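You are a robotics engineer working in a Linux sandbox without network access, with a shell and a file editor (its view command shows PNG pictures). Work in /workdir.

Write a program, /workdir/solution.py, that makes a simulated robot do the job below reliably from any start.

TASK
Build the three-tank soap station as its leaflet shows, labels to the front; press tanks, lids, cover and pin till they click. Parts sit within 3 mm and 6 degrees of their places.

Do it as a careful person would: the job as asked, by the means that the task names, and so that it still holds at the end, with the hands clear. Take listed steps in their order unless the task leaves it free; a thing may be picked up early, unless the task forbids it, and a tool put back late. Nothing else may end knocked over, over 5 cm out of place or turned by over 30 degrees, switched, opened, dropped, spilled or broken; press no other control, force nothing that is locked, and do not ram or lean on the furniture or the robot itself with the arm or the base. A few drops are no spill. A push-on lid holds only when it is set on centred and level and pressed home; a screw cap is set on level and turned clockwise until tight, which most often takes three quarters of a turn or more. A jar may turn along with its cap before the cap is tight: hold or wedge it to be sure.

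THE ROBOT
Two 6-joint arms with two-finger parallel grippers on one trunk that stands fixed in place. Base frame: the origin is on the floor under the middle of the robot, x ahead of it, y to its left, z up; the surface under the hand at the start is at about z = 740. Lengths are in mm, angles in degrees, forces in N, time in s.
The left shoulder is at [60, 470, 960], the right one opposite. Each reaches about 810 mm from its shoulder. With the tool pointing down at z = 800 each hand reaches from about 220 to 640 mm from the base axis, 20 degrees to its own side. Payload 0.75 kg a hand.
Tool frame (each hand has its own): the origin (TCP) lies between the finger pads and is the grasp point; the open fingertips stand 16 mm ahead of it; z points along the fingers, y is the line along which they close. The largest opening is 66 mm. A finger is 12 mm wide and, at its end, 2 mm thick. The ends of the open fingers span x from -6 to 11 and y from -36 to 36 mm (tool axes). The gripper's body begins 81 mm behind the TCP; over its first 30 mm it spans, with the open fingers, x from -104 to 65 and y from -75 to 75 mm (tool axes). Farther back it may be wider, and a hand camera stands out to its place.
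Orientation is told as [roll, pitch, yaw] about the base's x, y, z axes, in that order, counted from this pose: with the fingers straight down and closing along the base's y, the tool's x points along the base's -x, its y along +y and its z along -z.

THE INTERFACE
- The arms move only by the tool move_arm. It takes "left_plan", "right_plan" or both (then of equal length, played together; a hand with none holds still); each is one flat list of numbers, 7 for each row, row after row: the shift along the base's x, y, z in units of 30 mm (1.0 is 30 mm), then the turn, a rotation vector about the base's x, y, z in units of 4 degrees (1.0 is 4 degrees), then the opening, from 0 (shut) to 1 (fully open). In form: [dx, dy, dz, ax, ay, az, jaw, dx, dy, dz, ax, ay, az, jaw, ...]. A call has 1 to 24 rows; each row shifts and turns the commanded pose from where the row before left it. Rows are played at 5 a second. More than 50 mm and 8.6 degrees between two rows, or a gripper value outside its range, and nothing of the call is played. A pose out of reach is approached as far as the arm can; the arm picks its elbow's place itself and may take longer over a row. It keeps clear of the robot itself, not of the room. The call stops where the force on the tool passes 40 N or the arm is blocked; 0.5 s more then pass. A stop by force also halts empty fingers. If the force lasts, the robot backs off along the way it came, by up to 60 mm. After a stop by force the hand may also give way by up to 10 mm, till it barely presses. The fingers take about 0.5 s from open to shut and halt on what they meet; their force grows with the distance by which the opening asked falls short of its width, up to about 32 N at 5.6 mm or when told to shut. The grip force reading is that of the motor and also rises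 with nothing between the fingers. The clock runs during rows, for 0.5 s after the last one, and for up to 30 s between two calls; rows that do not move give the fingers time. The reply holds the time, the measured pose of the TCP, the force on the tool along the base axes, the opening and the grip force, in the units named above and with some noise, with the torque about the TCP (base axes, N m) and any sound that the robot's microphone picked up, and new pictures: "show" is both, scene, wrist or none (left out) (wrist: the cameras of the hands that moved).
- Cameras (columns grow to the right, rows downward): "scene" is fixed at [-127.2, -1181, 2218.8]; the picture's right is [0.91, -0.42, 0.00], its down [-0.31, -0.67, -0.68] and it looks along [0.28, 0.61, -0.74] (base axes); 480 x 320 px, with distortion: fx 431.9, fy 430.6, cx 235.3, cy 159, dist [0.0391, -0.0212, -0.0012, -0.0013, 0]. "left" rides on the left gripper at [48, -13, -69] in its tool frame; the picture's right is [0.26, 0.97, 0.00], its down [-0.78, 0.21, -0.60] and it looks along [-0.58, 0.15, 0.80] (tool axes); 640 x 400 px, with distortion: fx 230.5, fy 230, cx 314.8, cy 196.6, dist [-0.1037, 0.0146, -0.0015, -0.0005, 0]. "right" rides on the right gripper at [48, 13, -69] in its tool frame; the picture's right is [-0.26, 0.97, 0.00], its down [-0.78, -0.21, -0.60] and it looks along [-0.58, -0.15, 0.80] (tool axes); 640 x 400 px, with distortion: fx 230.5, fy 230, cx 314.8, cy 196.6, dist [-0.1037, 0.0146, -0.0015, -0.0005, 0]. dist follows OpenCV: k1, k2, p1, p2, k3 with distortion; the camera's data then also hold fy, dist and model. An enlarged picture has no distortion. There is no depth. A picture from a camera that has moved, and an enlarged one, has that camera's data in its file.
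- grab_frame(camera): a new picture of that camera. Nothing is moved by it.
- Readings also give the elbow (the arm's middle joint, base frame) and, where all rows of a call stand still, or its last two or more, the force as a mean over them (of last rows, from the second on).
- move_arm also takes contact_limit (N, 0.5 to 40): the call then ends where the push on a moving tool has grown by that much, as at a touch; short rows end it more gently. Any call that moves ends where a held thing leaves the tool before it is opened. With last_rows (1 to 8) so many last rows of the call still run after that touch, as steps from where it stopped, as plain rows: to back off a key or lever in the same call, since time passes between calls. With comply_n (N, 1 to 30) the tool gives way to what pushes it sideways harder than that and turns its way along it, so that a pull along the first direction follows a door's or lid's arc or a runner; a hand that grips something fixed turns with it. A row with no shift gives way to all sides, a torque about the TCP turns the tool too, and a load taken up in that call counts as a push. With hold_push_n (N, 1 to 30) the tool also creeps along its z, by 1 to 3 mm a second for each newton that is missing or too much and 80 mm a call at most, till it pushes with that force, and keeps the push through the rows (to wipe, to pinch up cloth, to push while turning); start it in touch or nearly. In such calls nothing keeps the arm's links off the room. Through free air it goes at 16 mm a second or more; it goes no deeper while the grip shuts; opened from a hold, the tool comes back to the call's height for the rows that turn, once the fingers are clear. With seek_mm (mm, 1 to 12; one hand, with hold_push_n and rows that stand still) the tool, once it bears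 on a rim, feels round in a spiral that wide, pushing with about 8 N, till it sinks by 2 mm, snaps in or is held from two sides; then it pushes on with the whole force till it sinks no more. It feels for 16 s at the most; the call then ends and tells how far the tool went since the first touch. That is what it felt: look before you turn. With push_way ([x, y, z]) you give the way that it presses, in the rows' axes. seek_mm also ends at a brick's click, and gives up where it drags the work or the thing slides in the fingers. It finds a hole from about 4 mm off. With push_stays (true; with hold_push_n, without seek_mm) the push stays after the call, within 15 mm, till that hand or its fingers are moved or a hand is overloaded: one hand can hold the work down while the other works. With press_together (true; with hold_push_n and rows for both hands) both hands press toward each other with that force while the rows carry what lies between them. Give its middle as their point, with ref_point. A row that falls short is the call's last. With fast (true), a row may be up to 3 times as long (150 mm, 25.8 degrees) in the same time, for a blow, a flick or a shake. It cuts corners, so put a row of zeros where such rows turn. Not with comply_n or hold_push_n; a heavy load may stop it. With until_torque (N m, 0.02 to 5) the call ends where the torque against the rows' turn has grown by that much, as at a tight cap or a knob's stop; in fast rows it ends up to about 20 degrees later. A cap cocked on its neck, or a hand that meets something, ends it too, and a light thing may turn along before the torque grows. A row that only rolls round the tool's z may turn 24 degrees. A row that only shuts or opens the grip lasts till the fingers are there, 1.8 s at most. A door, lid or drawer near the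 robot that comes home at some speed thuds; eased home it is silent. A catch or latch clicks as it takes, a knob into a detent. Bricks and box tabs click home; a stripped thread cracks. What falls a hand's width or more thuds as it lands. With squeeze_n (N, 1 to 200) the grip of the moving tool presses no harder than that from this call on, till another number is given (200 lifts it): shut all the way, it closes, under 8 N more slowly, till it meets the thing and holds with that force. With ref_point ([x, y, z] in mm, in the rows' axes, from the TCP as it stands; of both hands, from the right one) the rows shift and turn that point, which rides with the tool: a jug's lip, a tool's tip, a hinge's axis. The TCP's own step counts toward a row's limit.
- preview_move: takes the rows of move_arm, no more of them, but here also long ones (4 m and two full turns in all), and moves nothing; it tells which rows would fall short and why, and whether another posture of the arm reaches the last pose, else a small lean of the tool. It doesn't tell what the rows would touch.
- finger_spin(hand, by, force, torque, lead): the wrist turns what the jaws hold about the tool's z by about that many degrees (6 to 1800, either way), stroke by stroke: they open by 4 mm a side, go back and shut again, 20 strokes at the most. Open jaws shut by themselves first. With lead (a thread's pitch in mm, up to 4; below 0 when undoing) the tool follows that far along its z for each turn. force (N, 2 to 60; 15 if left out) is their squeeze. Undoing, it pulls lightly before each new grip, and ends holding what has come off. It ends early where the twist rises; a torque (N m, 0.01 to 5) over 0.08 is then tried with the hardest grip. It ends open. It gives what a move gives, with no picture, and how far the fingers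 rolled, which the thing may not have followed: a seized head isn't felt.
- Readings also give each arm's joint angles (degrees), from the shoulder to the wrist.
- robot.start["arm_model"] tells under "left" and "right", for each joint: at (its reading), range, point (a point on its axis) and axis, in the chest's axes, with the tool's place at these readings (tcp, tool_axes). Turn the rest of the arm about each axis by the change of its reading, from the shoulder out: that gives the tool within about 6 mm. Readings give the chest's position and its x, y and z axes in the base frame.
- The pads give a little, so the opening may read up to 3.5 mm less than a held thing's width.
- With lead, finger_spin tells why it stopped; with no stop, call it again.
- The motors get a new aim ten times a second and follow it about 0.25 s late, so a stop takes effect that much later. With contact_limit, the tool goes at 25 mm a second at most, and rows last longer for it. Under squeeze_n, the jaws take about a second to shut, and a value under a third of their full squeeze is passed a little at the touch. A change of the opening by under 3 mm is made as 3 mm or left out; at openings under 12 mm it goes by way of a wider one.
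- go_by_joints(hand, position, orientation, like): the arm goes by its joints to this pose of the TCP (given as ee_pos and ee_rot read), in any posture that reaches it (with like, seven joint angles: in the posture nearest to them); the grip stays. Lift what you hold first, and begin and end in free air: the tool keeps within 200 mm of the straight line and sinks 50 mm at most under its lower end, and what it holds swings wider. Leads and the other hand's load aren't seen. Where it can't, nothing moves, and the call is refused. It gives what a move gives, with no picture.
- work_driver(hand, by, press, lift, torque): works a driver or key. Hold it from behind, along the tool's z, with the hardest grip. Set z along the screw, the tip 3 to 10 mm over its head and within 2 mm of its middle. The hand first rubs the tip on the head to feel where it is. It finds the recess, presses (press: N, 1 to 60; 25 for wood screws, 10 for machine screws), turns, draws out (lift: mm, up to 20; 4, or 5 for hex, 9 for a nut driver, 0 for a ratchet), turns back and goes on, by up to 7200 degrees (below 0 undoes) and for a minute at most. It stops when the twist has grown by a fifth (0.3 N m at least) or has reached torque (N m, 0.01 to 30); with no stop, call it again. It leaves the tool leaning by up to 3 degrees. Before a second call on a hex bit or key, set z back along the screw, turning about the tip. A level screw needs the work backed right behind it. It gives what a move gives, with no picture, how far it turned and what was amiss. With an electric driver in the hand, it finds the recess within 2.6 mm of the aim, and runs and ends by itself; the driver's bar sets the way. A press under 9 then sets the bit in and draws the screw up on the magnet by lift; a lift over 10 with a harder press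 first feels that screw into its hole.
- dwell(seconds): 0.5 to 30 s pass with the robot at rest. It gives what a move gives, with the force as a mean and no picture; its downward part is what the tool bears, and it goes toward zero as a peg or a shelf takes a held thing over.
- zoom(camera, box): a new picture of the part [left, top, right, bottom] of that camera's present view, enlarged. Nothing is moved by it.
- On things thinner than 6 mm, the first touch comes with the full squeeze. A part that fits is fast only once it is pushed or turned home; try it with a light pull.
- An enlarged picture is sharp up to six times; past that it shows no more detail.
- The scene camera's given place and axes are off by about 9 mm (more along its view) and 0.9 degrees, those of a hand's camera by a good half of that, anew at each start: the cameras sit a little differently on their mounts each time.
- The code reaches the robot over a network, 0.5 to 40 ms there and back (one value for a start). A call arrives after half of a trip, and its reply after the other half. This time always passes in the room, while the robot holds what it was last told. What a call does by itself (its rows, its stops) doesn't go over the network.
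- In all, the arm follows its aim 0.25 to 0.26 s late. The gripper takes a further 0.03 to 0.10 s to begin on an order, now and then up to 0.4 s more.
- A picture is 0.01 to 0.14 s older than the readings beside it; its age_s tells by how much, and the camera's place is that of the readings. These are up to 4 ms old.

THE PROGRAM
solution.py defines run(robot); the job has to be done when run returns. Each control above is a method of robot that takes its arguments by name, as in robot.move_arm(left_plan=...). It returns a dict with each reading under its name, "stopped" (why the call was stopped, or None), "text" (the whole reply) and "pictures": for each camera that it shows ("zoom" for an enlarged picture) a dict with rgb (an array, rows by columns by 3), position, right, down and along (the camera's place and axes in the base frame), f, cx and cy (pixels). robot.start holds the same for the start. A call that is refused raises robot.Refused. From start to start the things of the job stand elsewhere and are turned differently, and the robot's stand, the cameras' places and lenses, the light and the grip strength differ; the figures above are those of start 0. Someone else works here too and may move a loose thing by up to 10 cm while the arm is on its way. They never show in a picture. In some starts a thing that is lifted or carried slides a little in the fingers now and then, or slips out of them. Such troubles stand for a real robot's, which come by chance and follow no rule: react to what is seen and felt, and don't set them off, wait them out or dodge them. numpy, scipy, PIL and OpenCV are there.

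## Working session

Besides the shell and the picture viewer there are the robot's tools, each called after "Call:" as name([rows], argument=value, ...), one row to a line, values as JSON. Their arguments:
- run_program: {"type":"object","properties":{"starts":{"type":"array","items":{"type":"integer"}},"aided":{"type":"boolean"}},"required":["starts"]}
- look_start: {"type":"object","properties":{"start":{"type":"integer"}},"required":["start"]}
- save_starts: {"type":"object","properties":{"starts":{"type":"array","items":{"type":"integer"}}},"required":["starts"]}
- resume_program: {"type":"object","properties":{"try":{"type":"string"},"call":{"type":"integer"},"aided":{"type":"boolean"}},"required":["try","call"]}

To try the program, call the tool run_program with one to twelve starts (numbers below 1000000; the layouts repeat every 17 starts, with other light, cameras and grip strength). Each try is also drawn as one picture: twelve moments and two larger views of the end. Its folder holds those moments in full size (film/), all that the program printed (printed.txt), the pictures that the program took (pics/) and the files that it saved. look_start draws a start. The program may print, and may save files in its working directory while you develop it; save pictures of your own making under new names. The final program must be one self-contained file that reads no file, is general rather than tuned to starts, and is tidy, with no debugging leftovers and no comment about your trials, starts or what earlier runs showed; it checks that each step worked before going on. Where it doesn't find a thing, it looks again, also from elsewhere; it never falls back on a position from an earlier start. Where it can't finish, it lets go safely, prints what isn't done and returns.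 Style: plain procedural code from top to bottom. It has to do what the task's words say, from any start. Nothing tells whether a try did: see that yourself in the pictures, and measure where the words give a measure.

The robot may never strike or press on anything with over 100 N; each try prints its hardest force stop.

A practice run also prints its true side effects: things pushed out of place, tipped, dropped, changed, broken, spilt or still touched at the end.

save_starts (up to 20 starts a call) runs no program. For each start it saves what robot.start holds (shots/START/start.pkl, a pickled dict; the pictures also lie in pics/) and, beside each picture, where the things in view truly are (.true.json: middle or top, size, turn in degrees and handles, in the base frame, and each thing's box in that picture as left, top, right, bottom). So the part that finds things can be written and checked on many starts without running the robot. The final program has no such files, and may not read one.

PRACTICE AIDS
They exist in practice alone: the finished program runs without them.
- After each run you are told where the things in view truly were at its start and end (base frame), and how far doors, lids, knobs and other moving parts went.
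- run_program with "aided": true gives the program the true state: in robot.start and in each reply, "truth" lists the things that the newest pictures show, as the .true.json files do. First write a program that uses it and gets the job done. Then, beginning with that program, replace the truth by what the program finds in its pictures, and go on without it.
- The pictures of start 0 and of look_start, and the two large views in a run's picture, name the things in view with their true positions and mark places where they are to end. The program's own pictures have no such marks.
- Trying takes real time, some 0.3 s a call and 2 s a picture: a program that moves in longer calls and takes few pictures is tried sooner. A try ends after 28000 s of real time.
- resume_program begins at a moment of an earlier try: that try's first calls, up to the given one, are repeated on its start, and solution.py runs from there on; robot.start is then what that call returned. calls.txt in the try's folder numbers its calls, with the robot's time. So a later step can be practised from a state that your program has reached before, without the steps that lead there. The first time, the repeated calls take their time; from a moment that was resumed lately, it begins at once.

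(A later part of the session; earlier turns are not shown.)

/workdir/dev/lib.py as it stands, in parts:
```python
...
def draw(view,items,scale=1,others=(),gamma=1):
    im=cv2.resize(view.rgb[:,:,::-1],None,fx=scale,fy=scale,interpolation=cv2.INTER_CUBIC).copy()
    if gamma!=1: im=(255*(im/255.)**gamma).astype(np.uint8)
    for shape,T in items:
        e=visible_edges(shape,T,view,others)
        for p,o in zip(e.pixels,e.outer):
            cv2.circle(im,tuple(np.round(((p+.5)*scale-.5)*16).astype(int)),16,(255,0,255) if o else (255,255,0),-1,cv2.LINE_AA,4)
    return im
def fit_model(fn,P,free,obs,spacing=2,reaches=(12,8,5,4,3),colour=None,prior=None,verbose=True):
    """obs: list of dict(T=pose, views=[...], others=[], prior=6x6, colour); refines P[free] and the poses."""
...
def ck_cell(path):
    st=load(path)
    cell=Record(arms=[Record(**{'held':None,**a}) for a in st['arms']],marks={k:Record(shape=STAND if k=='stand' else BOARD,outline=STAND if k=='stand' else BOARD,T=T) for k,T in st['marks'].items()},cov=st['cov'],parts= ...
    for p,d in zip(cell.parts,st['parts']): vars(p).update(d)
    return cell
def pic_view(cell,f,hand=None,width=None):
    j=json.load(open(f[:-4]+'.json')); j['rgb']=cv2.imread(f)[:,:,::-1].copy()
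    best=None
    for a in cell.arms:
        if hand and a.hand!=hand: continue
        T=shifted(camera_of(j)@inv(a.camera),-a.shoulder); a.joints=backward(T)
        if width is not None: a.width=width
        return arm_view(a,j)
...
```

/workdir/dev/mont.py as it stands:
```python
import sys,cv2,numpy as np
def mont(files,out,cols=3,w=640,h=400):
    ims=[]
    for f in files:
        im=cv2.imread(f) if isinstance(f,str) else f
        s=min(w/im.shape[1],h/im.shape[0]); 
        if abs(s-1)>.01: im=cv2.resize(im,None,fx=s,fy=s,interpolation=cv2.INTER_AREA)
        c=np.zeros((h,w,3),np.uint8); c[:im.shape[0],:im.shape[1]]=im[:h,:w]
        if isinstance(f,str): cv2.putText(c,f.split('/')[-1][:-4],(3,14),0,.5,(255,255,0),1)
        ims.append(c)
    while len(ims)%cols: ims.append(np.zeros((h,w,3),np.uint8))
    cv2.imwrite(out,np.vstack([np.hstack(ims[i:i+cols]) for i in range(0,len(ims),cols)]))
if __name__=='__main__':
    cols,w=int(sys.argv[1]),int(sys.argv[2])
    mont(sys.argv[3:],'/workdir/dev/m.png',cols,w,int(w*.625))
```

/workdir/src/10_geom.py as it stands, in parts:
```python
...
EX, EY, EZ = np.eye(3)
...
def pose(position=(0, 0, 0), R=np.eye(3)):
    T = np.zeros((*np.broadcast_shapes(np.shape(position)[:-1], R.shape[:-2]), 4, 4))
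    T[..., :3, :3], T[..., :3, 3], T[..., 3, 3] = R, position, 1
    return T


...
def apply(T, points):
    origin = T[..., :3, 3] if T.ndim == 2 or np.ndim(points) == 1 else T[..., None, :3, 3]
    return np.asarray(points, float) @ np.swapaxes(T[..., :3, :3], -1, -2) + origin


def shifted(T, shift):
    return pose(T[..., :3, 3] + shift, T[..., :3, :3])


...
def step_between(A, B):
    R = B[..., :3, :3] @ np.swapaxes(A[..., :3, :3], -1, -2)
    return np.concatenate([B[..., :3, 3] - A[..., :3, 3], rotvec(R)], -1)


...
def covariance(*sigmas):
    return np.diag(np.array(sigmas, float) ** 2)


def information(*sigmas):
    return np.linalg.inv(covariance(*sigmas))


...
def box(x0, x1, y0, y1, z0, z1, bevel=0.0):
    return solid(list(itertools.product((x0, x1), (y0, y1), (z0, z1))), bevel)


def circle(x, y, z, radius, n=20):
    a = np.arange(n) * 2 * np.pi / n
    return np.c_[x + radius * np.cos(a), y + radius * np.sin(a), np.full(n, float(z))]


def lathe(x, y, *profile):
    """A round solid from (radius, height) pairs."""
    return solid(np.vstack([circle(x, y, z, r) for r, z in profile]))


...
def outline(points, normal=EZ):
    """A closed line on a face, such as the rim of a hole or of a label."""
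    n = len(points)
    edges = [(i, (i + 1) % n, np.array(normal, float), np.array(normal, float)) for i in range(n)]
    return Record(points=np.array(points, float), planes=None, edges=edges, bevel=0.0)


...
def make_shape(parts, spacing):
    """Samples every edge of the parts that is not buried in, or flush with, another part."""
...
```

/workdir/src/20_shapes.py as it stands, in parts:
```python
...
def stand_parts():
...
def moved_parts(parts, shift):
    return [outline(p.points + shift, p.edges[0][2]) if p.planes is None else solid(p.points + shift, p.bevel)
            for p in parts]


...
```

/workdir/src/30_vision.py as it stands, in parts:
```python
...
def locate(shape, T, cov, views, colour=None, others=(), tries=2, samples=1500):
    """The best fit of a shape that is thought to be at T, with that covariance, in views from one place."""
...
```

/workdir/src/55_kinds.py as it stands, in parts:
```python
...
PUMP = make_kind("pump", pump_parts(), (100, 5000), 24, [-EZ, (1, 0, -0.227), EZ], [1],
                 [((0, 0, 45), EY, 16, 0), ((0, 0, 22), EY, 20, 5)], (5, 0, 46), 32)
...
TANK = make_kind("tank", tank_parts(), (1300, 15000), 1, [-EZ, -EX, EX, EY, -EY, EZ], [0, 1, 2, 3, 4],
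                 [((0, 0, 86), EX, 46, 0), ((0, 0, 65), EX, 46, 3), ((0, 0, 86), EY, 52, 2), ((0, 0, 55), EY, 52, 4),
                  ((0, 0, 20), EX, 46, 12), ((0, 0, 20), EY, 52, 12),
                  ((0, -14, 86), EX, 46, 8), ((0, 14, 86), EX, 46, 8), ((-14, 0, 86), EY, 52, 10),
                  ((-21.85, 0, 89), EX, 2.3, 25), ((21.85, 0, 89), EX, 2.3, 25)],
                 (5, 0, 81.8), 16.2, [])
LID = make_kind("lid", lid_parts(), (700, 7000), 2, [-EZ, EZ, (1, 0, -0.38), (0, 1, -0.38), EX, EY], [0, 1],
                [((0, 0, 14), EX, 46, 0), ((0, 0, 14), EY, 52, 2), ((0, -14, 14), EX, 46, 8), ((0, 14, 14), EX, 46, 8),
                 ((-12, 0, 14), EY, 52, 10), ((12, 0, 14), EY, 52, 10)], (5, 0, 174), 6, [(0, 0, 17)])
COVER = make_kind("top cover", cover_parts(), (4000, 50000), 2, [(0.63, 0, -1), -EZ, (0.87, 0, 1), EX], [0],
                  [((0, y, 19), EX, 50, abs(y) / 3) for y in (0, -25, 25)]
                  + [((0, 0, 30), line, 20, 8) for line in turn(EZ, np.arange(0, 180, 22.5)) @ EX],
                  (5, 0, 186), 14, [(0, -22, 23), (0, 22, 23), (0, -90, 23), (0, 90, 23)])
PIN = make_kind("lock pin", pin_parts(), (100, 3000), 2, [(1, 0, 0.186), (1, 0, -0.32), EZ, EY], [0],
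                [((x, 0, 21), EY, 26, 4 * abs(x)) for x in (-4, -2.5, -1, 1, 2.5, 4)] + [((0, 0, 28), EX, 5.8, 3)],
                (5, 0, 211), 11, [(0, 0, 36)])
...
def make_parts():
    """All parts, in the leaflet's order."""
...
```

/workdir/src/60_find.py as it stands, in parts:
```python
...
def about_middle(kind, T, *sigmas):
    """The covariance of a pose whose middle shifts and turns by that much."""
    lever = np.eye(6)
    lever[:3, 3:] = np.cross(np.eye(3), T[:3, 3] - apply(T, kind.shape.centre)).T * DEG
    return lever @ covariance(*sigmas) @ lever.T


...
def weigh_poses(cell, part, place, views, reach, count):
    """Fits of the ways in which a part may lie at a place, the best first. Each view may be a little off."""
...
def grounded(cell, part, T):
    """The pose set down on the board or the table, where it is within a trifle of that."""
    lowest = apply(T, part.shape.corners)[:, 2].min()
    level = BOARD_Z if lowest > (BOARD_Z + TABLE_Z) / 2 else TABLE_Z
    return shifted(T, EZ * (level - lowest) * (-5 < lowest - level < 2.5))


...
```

View /workdir/dev/m.png

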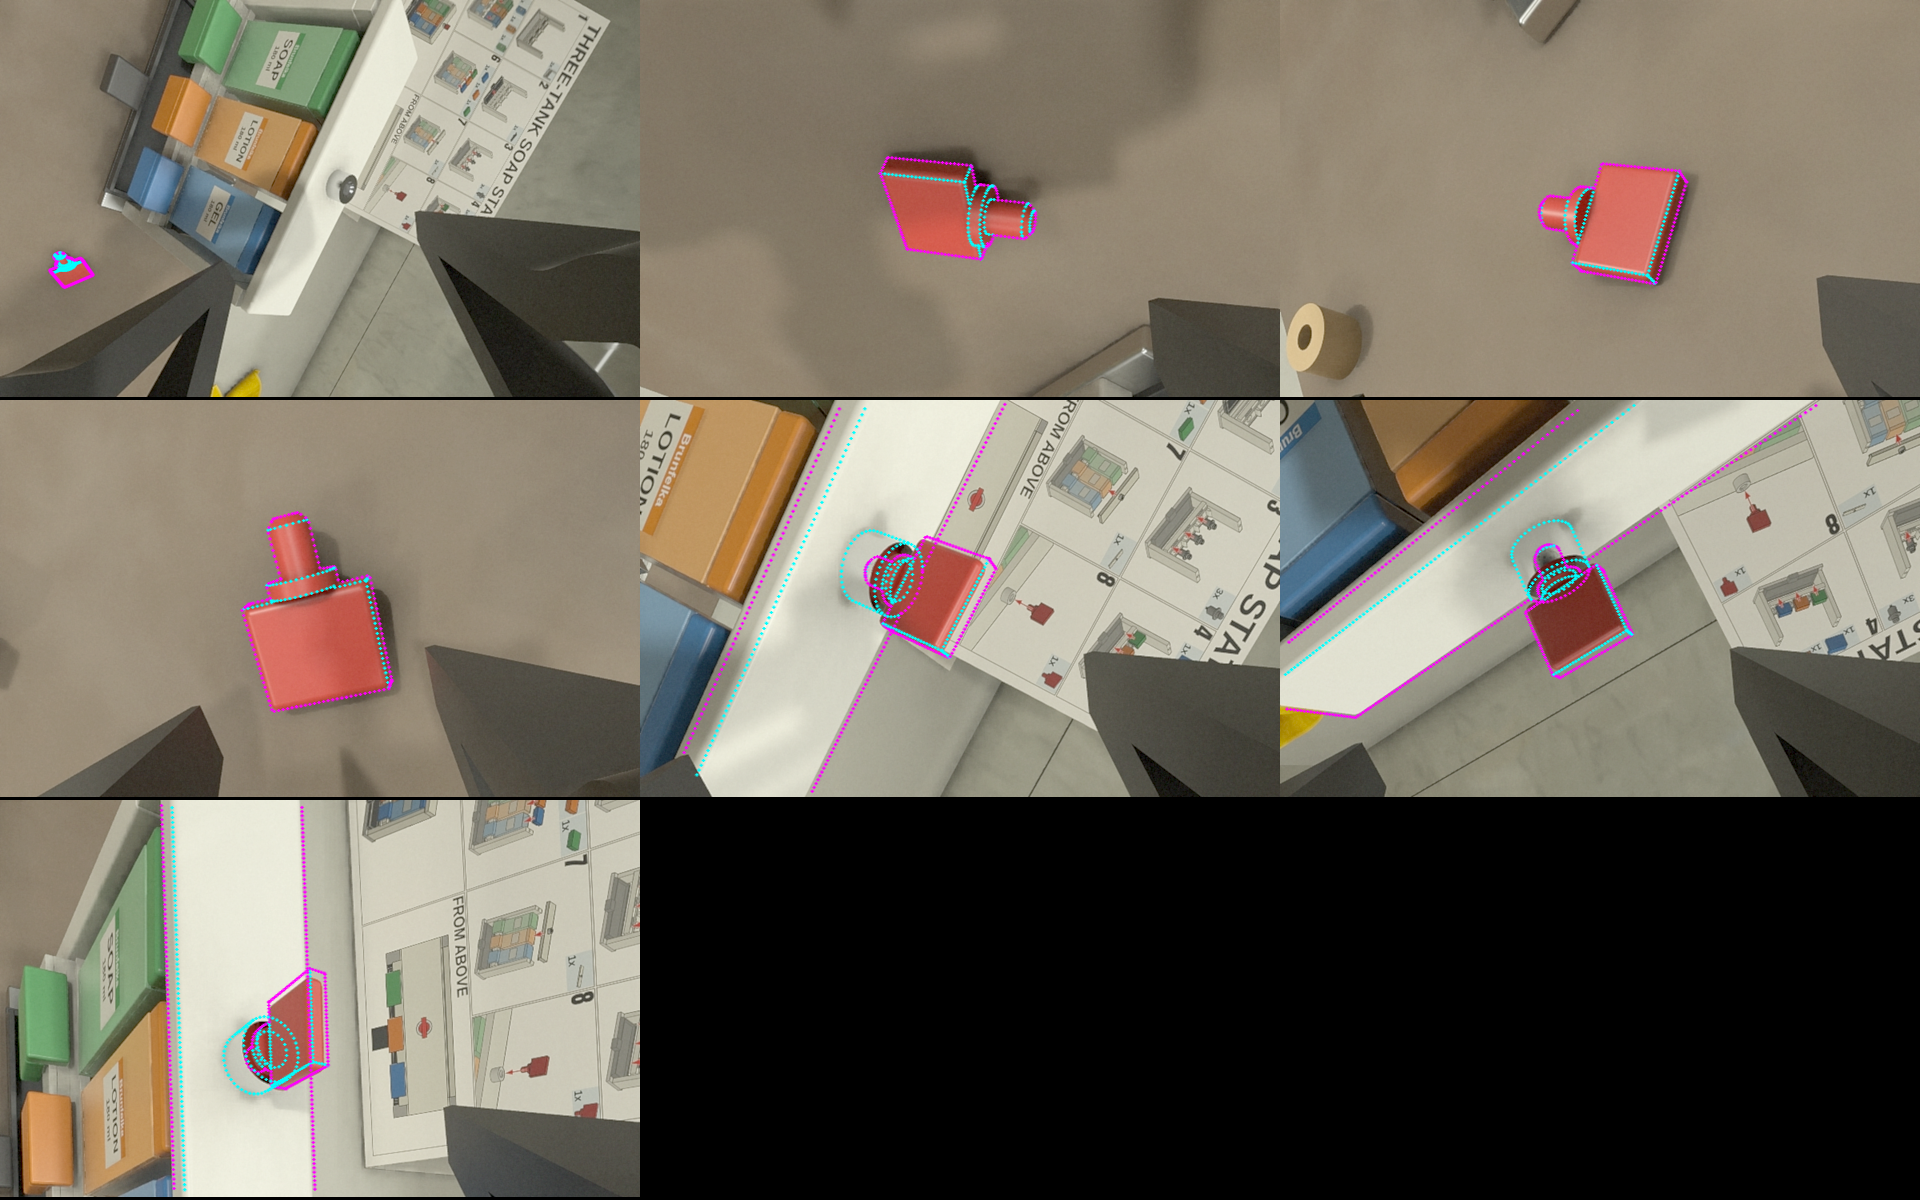

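```bash
cd /workdir; cat > dev/fit_pin.py <<'E'
exec(open('/workdir/dev/lib.py').read())
def note(*a): pass
R='runs/019_start0/'
cell=ck_cell(R+'ck_0812.pkl'); c0=ck_cell(R+'ck_0762.pkl')
pinT=c0.parts[-1].T; S=cell.marks['stand'].T
def pin(m):
    return [lathe(0,0,(m.rt,0),(m.rs,m.zc),(m.rs,m.z1)),lathe(0,0,(m.rc,m.z1),(m.rc,m.z2)),box(-m.t,m.t,-m.w,m.w,m.z2,m.zt,BEV)]
ims=[]
for BEV in (1.2,1.8):
  Q=dict(rt=2.5,rs=4,zc=1.6,z1=11,rc=7,z2=14,t=2.9,w=13,zt=36)
  sh=make_shape(pin(Record(**Q)),1.)
  O=[]
  for n in (818,820,823,826):
    v=pic_view(cell,R+'pics/%d_zoom.png'%n,'right',66 if n<826 else 36)
    p=cell.parts[-1]; p.T=None; p.fitted=False
    if n==818: fits=weigh_poses(cell,p,apply(pinT,sh.centre),[v],10,8); continue
    f=locate(sh,fits[0].T,about_middle(PIN,fits[0].T,3,3,1.5,3,3,3),[v],'red',tries=3)
    T0=grounded(cell,p,f.T); T0=shifted(T0,EZ*(750-apply(T0,sh.corners)[:,2].min()))
    O.append(dict(T=f.T,T0=T0,views=[v],prior=information(3,3,.7,2,2,3),colour='red'))
  for n in (861,864,867):
    v=pic_view(cell,R+'pics/%d_zoom.png'%n,'right',66); w=pic_view(cell,R+'pics/%d_right.png'%(n-1),'right',66)
    st=make_shape(sum([moved_parts(p.kind.solids,p.seat[:3,3]) for p in make_parts() if p.kind in (TANK,LID,PUMP)],stand_parts()),3)
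    fs=locate(st,S,covariance(1,1,1,.1,.1,.3),[w],others=[(COVER.shape,S@pose((5,0,187)))]); print('stand',fs.score,step_between(S,fs.T))
    T0=fs.T@pose((5,0,213))
    O.append(dict(T=T0,T0=T0,views=[v],prior=information(.7,.7,.7,1,1,3),colour='red',others=[(COVER.shape,fs.T@pose((5,0,188)))]))
  Q,sh=fit_model(pin,Q,list(Q),O,spacing=1.,reaches=(14,10,8,5,4,3))
  for o in O: print(step_between(o['T0'],o['T']))
ims+=[draw(o['views'][0],[(sh,o['T'])],scale=2,gamma=.6)[100:700,300:1000] for o in O]
mont(ims,'dev/m.png',3,700,600)
E
export OMP_NUM_THREADS=1 OPENBLAS_NUM_THREADS=1; python3 dev/fit_pin.py
```

```text
stand 0.38250705059839835 [ 0.16 -0.19 -0.73 -0.02 -0.01  0.02]
stand 0.536274002109873 [ 0.04 -0.41 -1.33 -0.05  0.08  0.08]
stand 0.39293456548670486 [ 0.1   0.15 -0.06 -0.    0.08 -0.15]
rt=2.41, rs=3.88, zc=1.44, z1=10.76, rc=6.93, z2=13.92, t=2.90, w=12.45, zt=35.03
scores [0.41 0.4  0.47 0.39 0.33 0.4 ]
[-2.76 -1.73 -0.4   0.38 -0.53 -0.24]
[ 1.87 -4.14  0.2   0.27 -1.75 -0.62]
[ 0.82 -0.02  0.58 -2.22  0.68  0.25]
[-0.23 -0.17 -0.46  0.83 -0.96  0.3 ]
[ 0.34  0.04 -0.01  0.21 -0.01  0.42]
[-0.3  -0.93 -0.85  0.33  0.31 -0.64]
stand 0.38250705059839835 [ 0.16 -0.19 -0.73 -0.02 -0.01  0.02]
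stand 0.536274002109873 [ 0.04 -0.41 -1.33 -0.05  0.08  0.08]
stand 0.39293456548670486 [ 0.1   0.15 -0.06 -0.    0.08 -0.15]
rt=2.38, rs=3.90, zc=1.42, z1=10.80, rc=6.91, z2=13.90, t=3.07, w=12.56, zt=35.28
scores [0.41 0.42 0.46 0.42 0.32 0.4 ]
[-1.96 -1.23 -0.19  0.09  0.18  0.14]
[ 1.43 -3.06  0.29 -0.4  -1.35 -0.59]
[ 0.71  0.05  0.72 -1.21  0.86  0.33]
[-0.01 -0.08 -0.71  0.82 -0.89  0.31]
[ 0.27  0.07 -0.12  0.3  -0.1   1.  ]
[-0.42 -0.98 -0.78  0.42  0.29 -0.39]
```

View /workdir/dev/m.png

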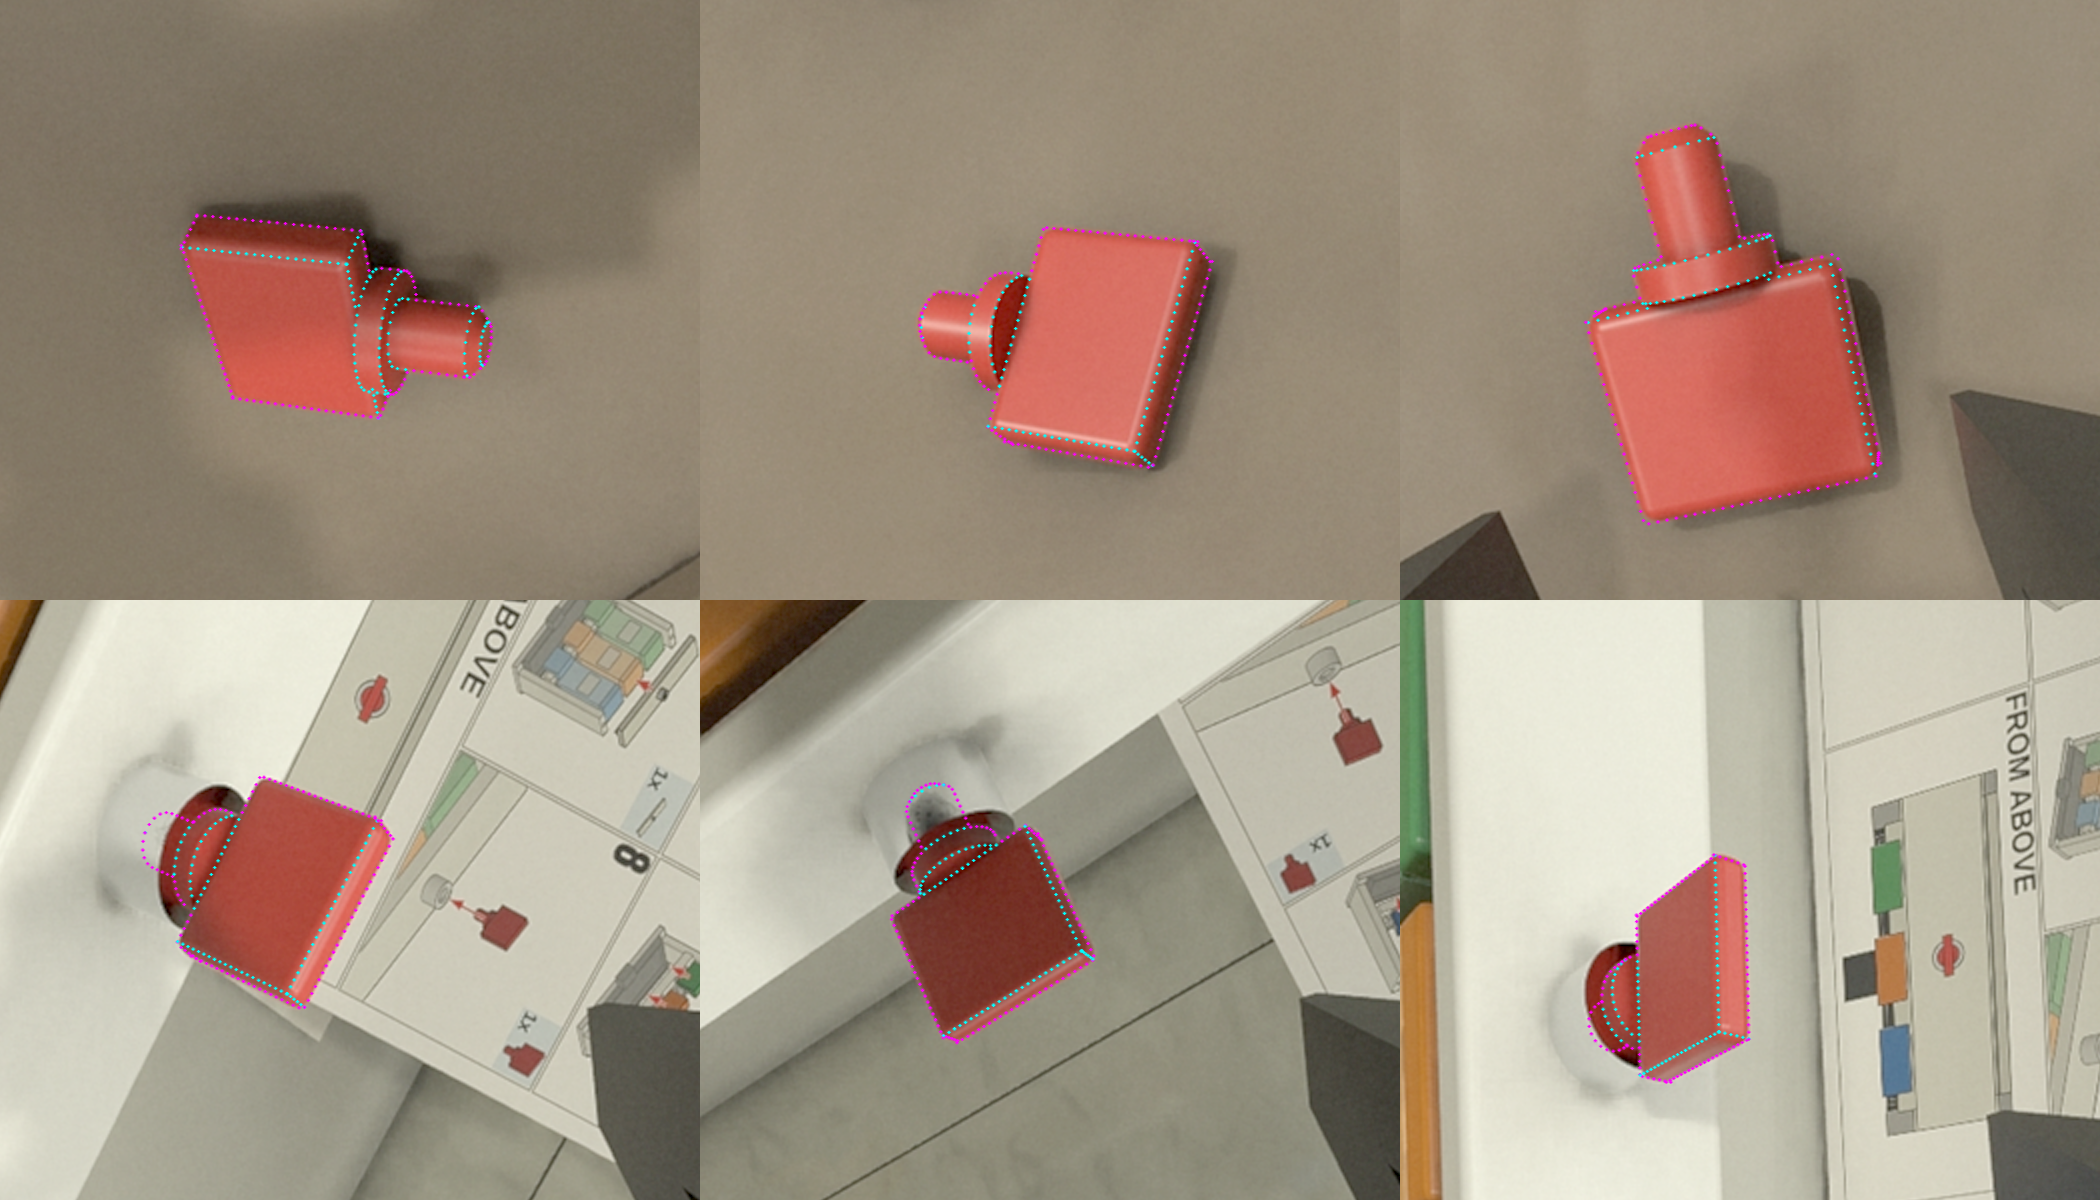

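```bash
cd /workdir; cat > dev/fit_cover.py <<'E'
exec(open('/workdir/dev/lib.py').read())
def note(*a): pass
R='runs/019_start0/'
cell=ck_cell(R+'ck_0812.pkl'); c0=ck_cell(R+'ck_0709.pkl')
S=cell.marks['stand'].T
def cover(m):
    return [box(-m.d,m.d,-m.w,m.w,m.z0,m.z1,1.5),lathe(0,0,(m.rk,m.z1),(m.rk,m.zk)),outline(circle(0,0,m.zk,m.rh))]+[lathe(0,y,(m.rp-1.2,0),(m.rp,2),(m.rp,m.z0)) for y in(-101,101)]
Q=dict(d=25,w=108,z0=12.5,z1=23,rk=10,zk=36,rh=5.6,rp=4)
sh=make_shape(cover(Record(**Q)),1.5); O=[]
st=make_shape(sum([moved_parts(p.kind.solids,p.seat[:3,3]) for p in make_parts() if p.kind in (TANK,LID,PUMP)],stand_parts()),3)
for n in (818,861,864,867):
    v=pic_view(cell,R+'pics/%d_zoom.png'%n,'right',66); w=pic_view(cell,R+'pics/%d_right.png'%(n-1),'right',66)
    fs=locate(st,S,covariance(1,1,1,.1,.1,.3),[w],others=[(COVER.shape,S@pose((5,0,187)))]); print('stand',fs.score,step_between(S,fs.T))
    T0=fs.T@pose((5,0,188))
    O.append(dict(T=T0,T0=T0,views=[w,v],prior=information(.4,.4,.4,.1,.1,.3),others=[(PIN.shape,fs.T@pose((5,0,213)))]*(n>818)))
for n in (764,766,772):
    v=pic_view(cell,R+'pics/%d_zoom.png'%n,'right',66 if n<770 else 60)
    f=locate(sh,c0.parts[-2].T,covariance(3,3,2,2,2,2),[v],tries=3); print(f.score,f.T[:3,3])
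    O.append(dict(T=f.T,views=[v],prior=information(2,2,2,2,2,2)))
Q,sh=fit_model(cover,Q,list(Q),O,spacing=1.5,reaches=(10,8,5,4,3))
for o in O: print(step_between(o['T0'],o['T']))
ims=[draw(o['views'][-1],[(sh,o['T'])],scale=1.5,gamma=.9) for o in O]
mont(ims[:3]+ims[4:],'dev/m.png',2,960,600)
E
export OMP_NUM_THREADS=1 OPENBLAS_NUM_THREADS=1; python3 dev/fit_cover.py
```

```text
stand 0.4261242599252516 [ 0.61 -0.1  -0.84 -0.01 -0.04  0.16]
stand 0.38250705059839835 [ 0.16 -0.19 -0.73 -0.02 -0.01  0.02]
stand 0.536274002109873 [ 0.04 -0.41 -1.33 -0.05  0.08  0.08]
stand 0.39293456548670486 [ 0.1   0.15 -0.06 -0.    0.08 -0.15]
0.11687853252685608 [ 317.81 -322.19  754.01]
0.5015122482911111 [ 321.7  -323.07  753.27]
0.7994060132184407 [ 320.03 -326.14  752.62]
d=25.16, w=107.64, z0=11.99, z1=21.58, rk=9.63, zk=34.65, rh=4.36, rp=4.76?
scores [0.69 0.49 0.48 0.66 0.12 0.53 0.71]
[-0.01 -0.12 -0.28 -0.07 -0.1   0.13]
[-0.06 -0.08 -0.2   0.04 -0.06  0.4 ]
[-0.71  0.26  1.38 -0.16 -0.31 -0.02]
[ 0.2  -0.09 -1.21  0.02  0.09  0.02]
[-0.46  0.41  0.07  0.28  0.22  0.83]
[ 1.11  1.19 -0.17  0.36 -3.19  0.01]
[0.03 0.41 0.89 0.23 0.16 0.06]
```

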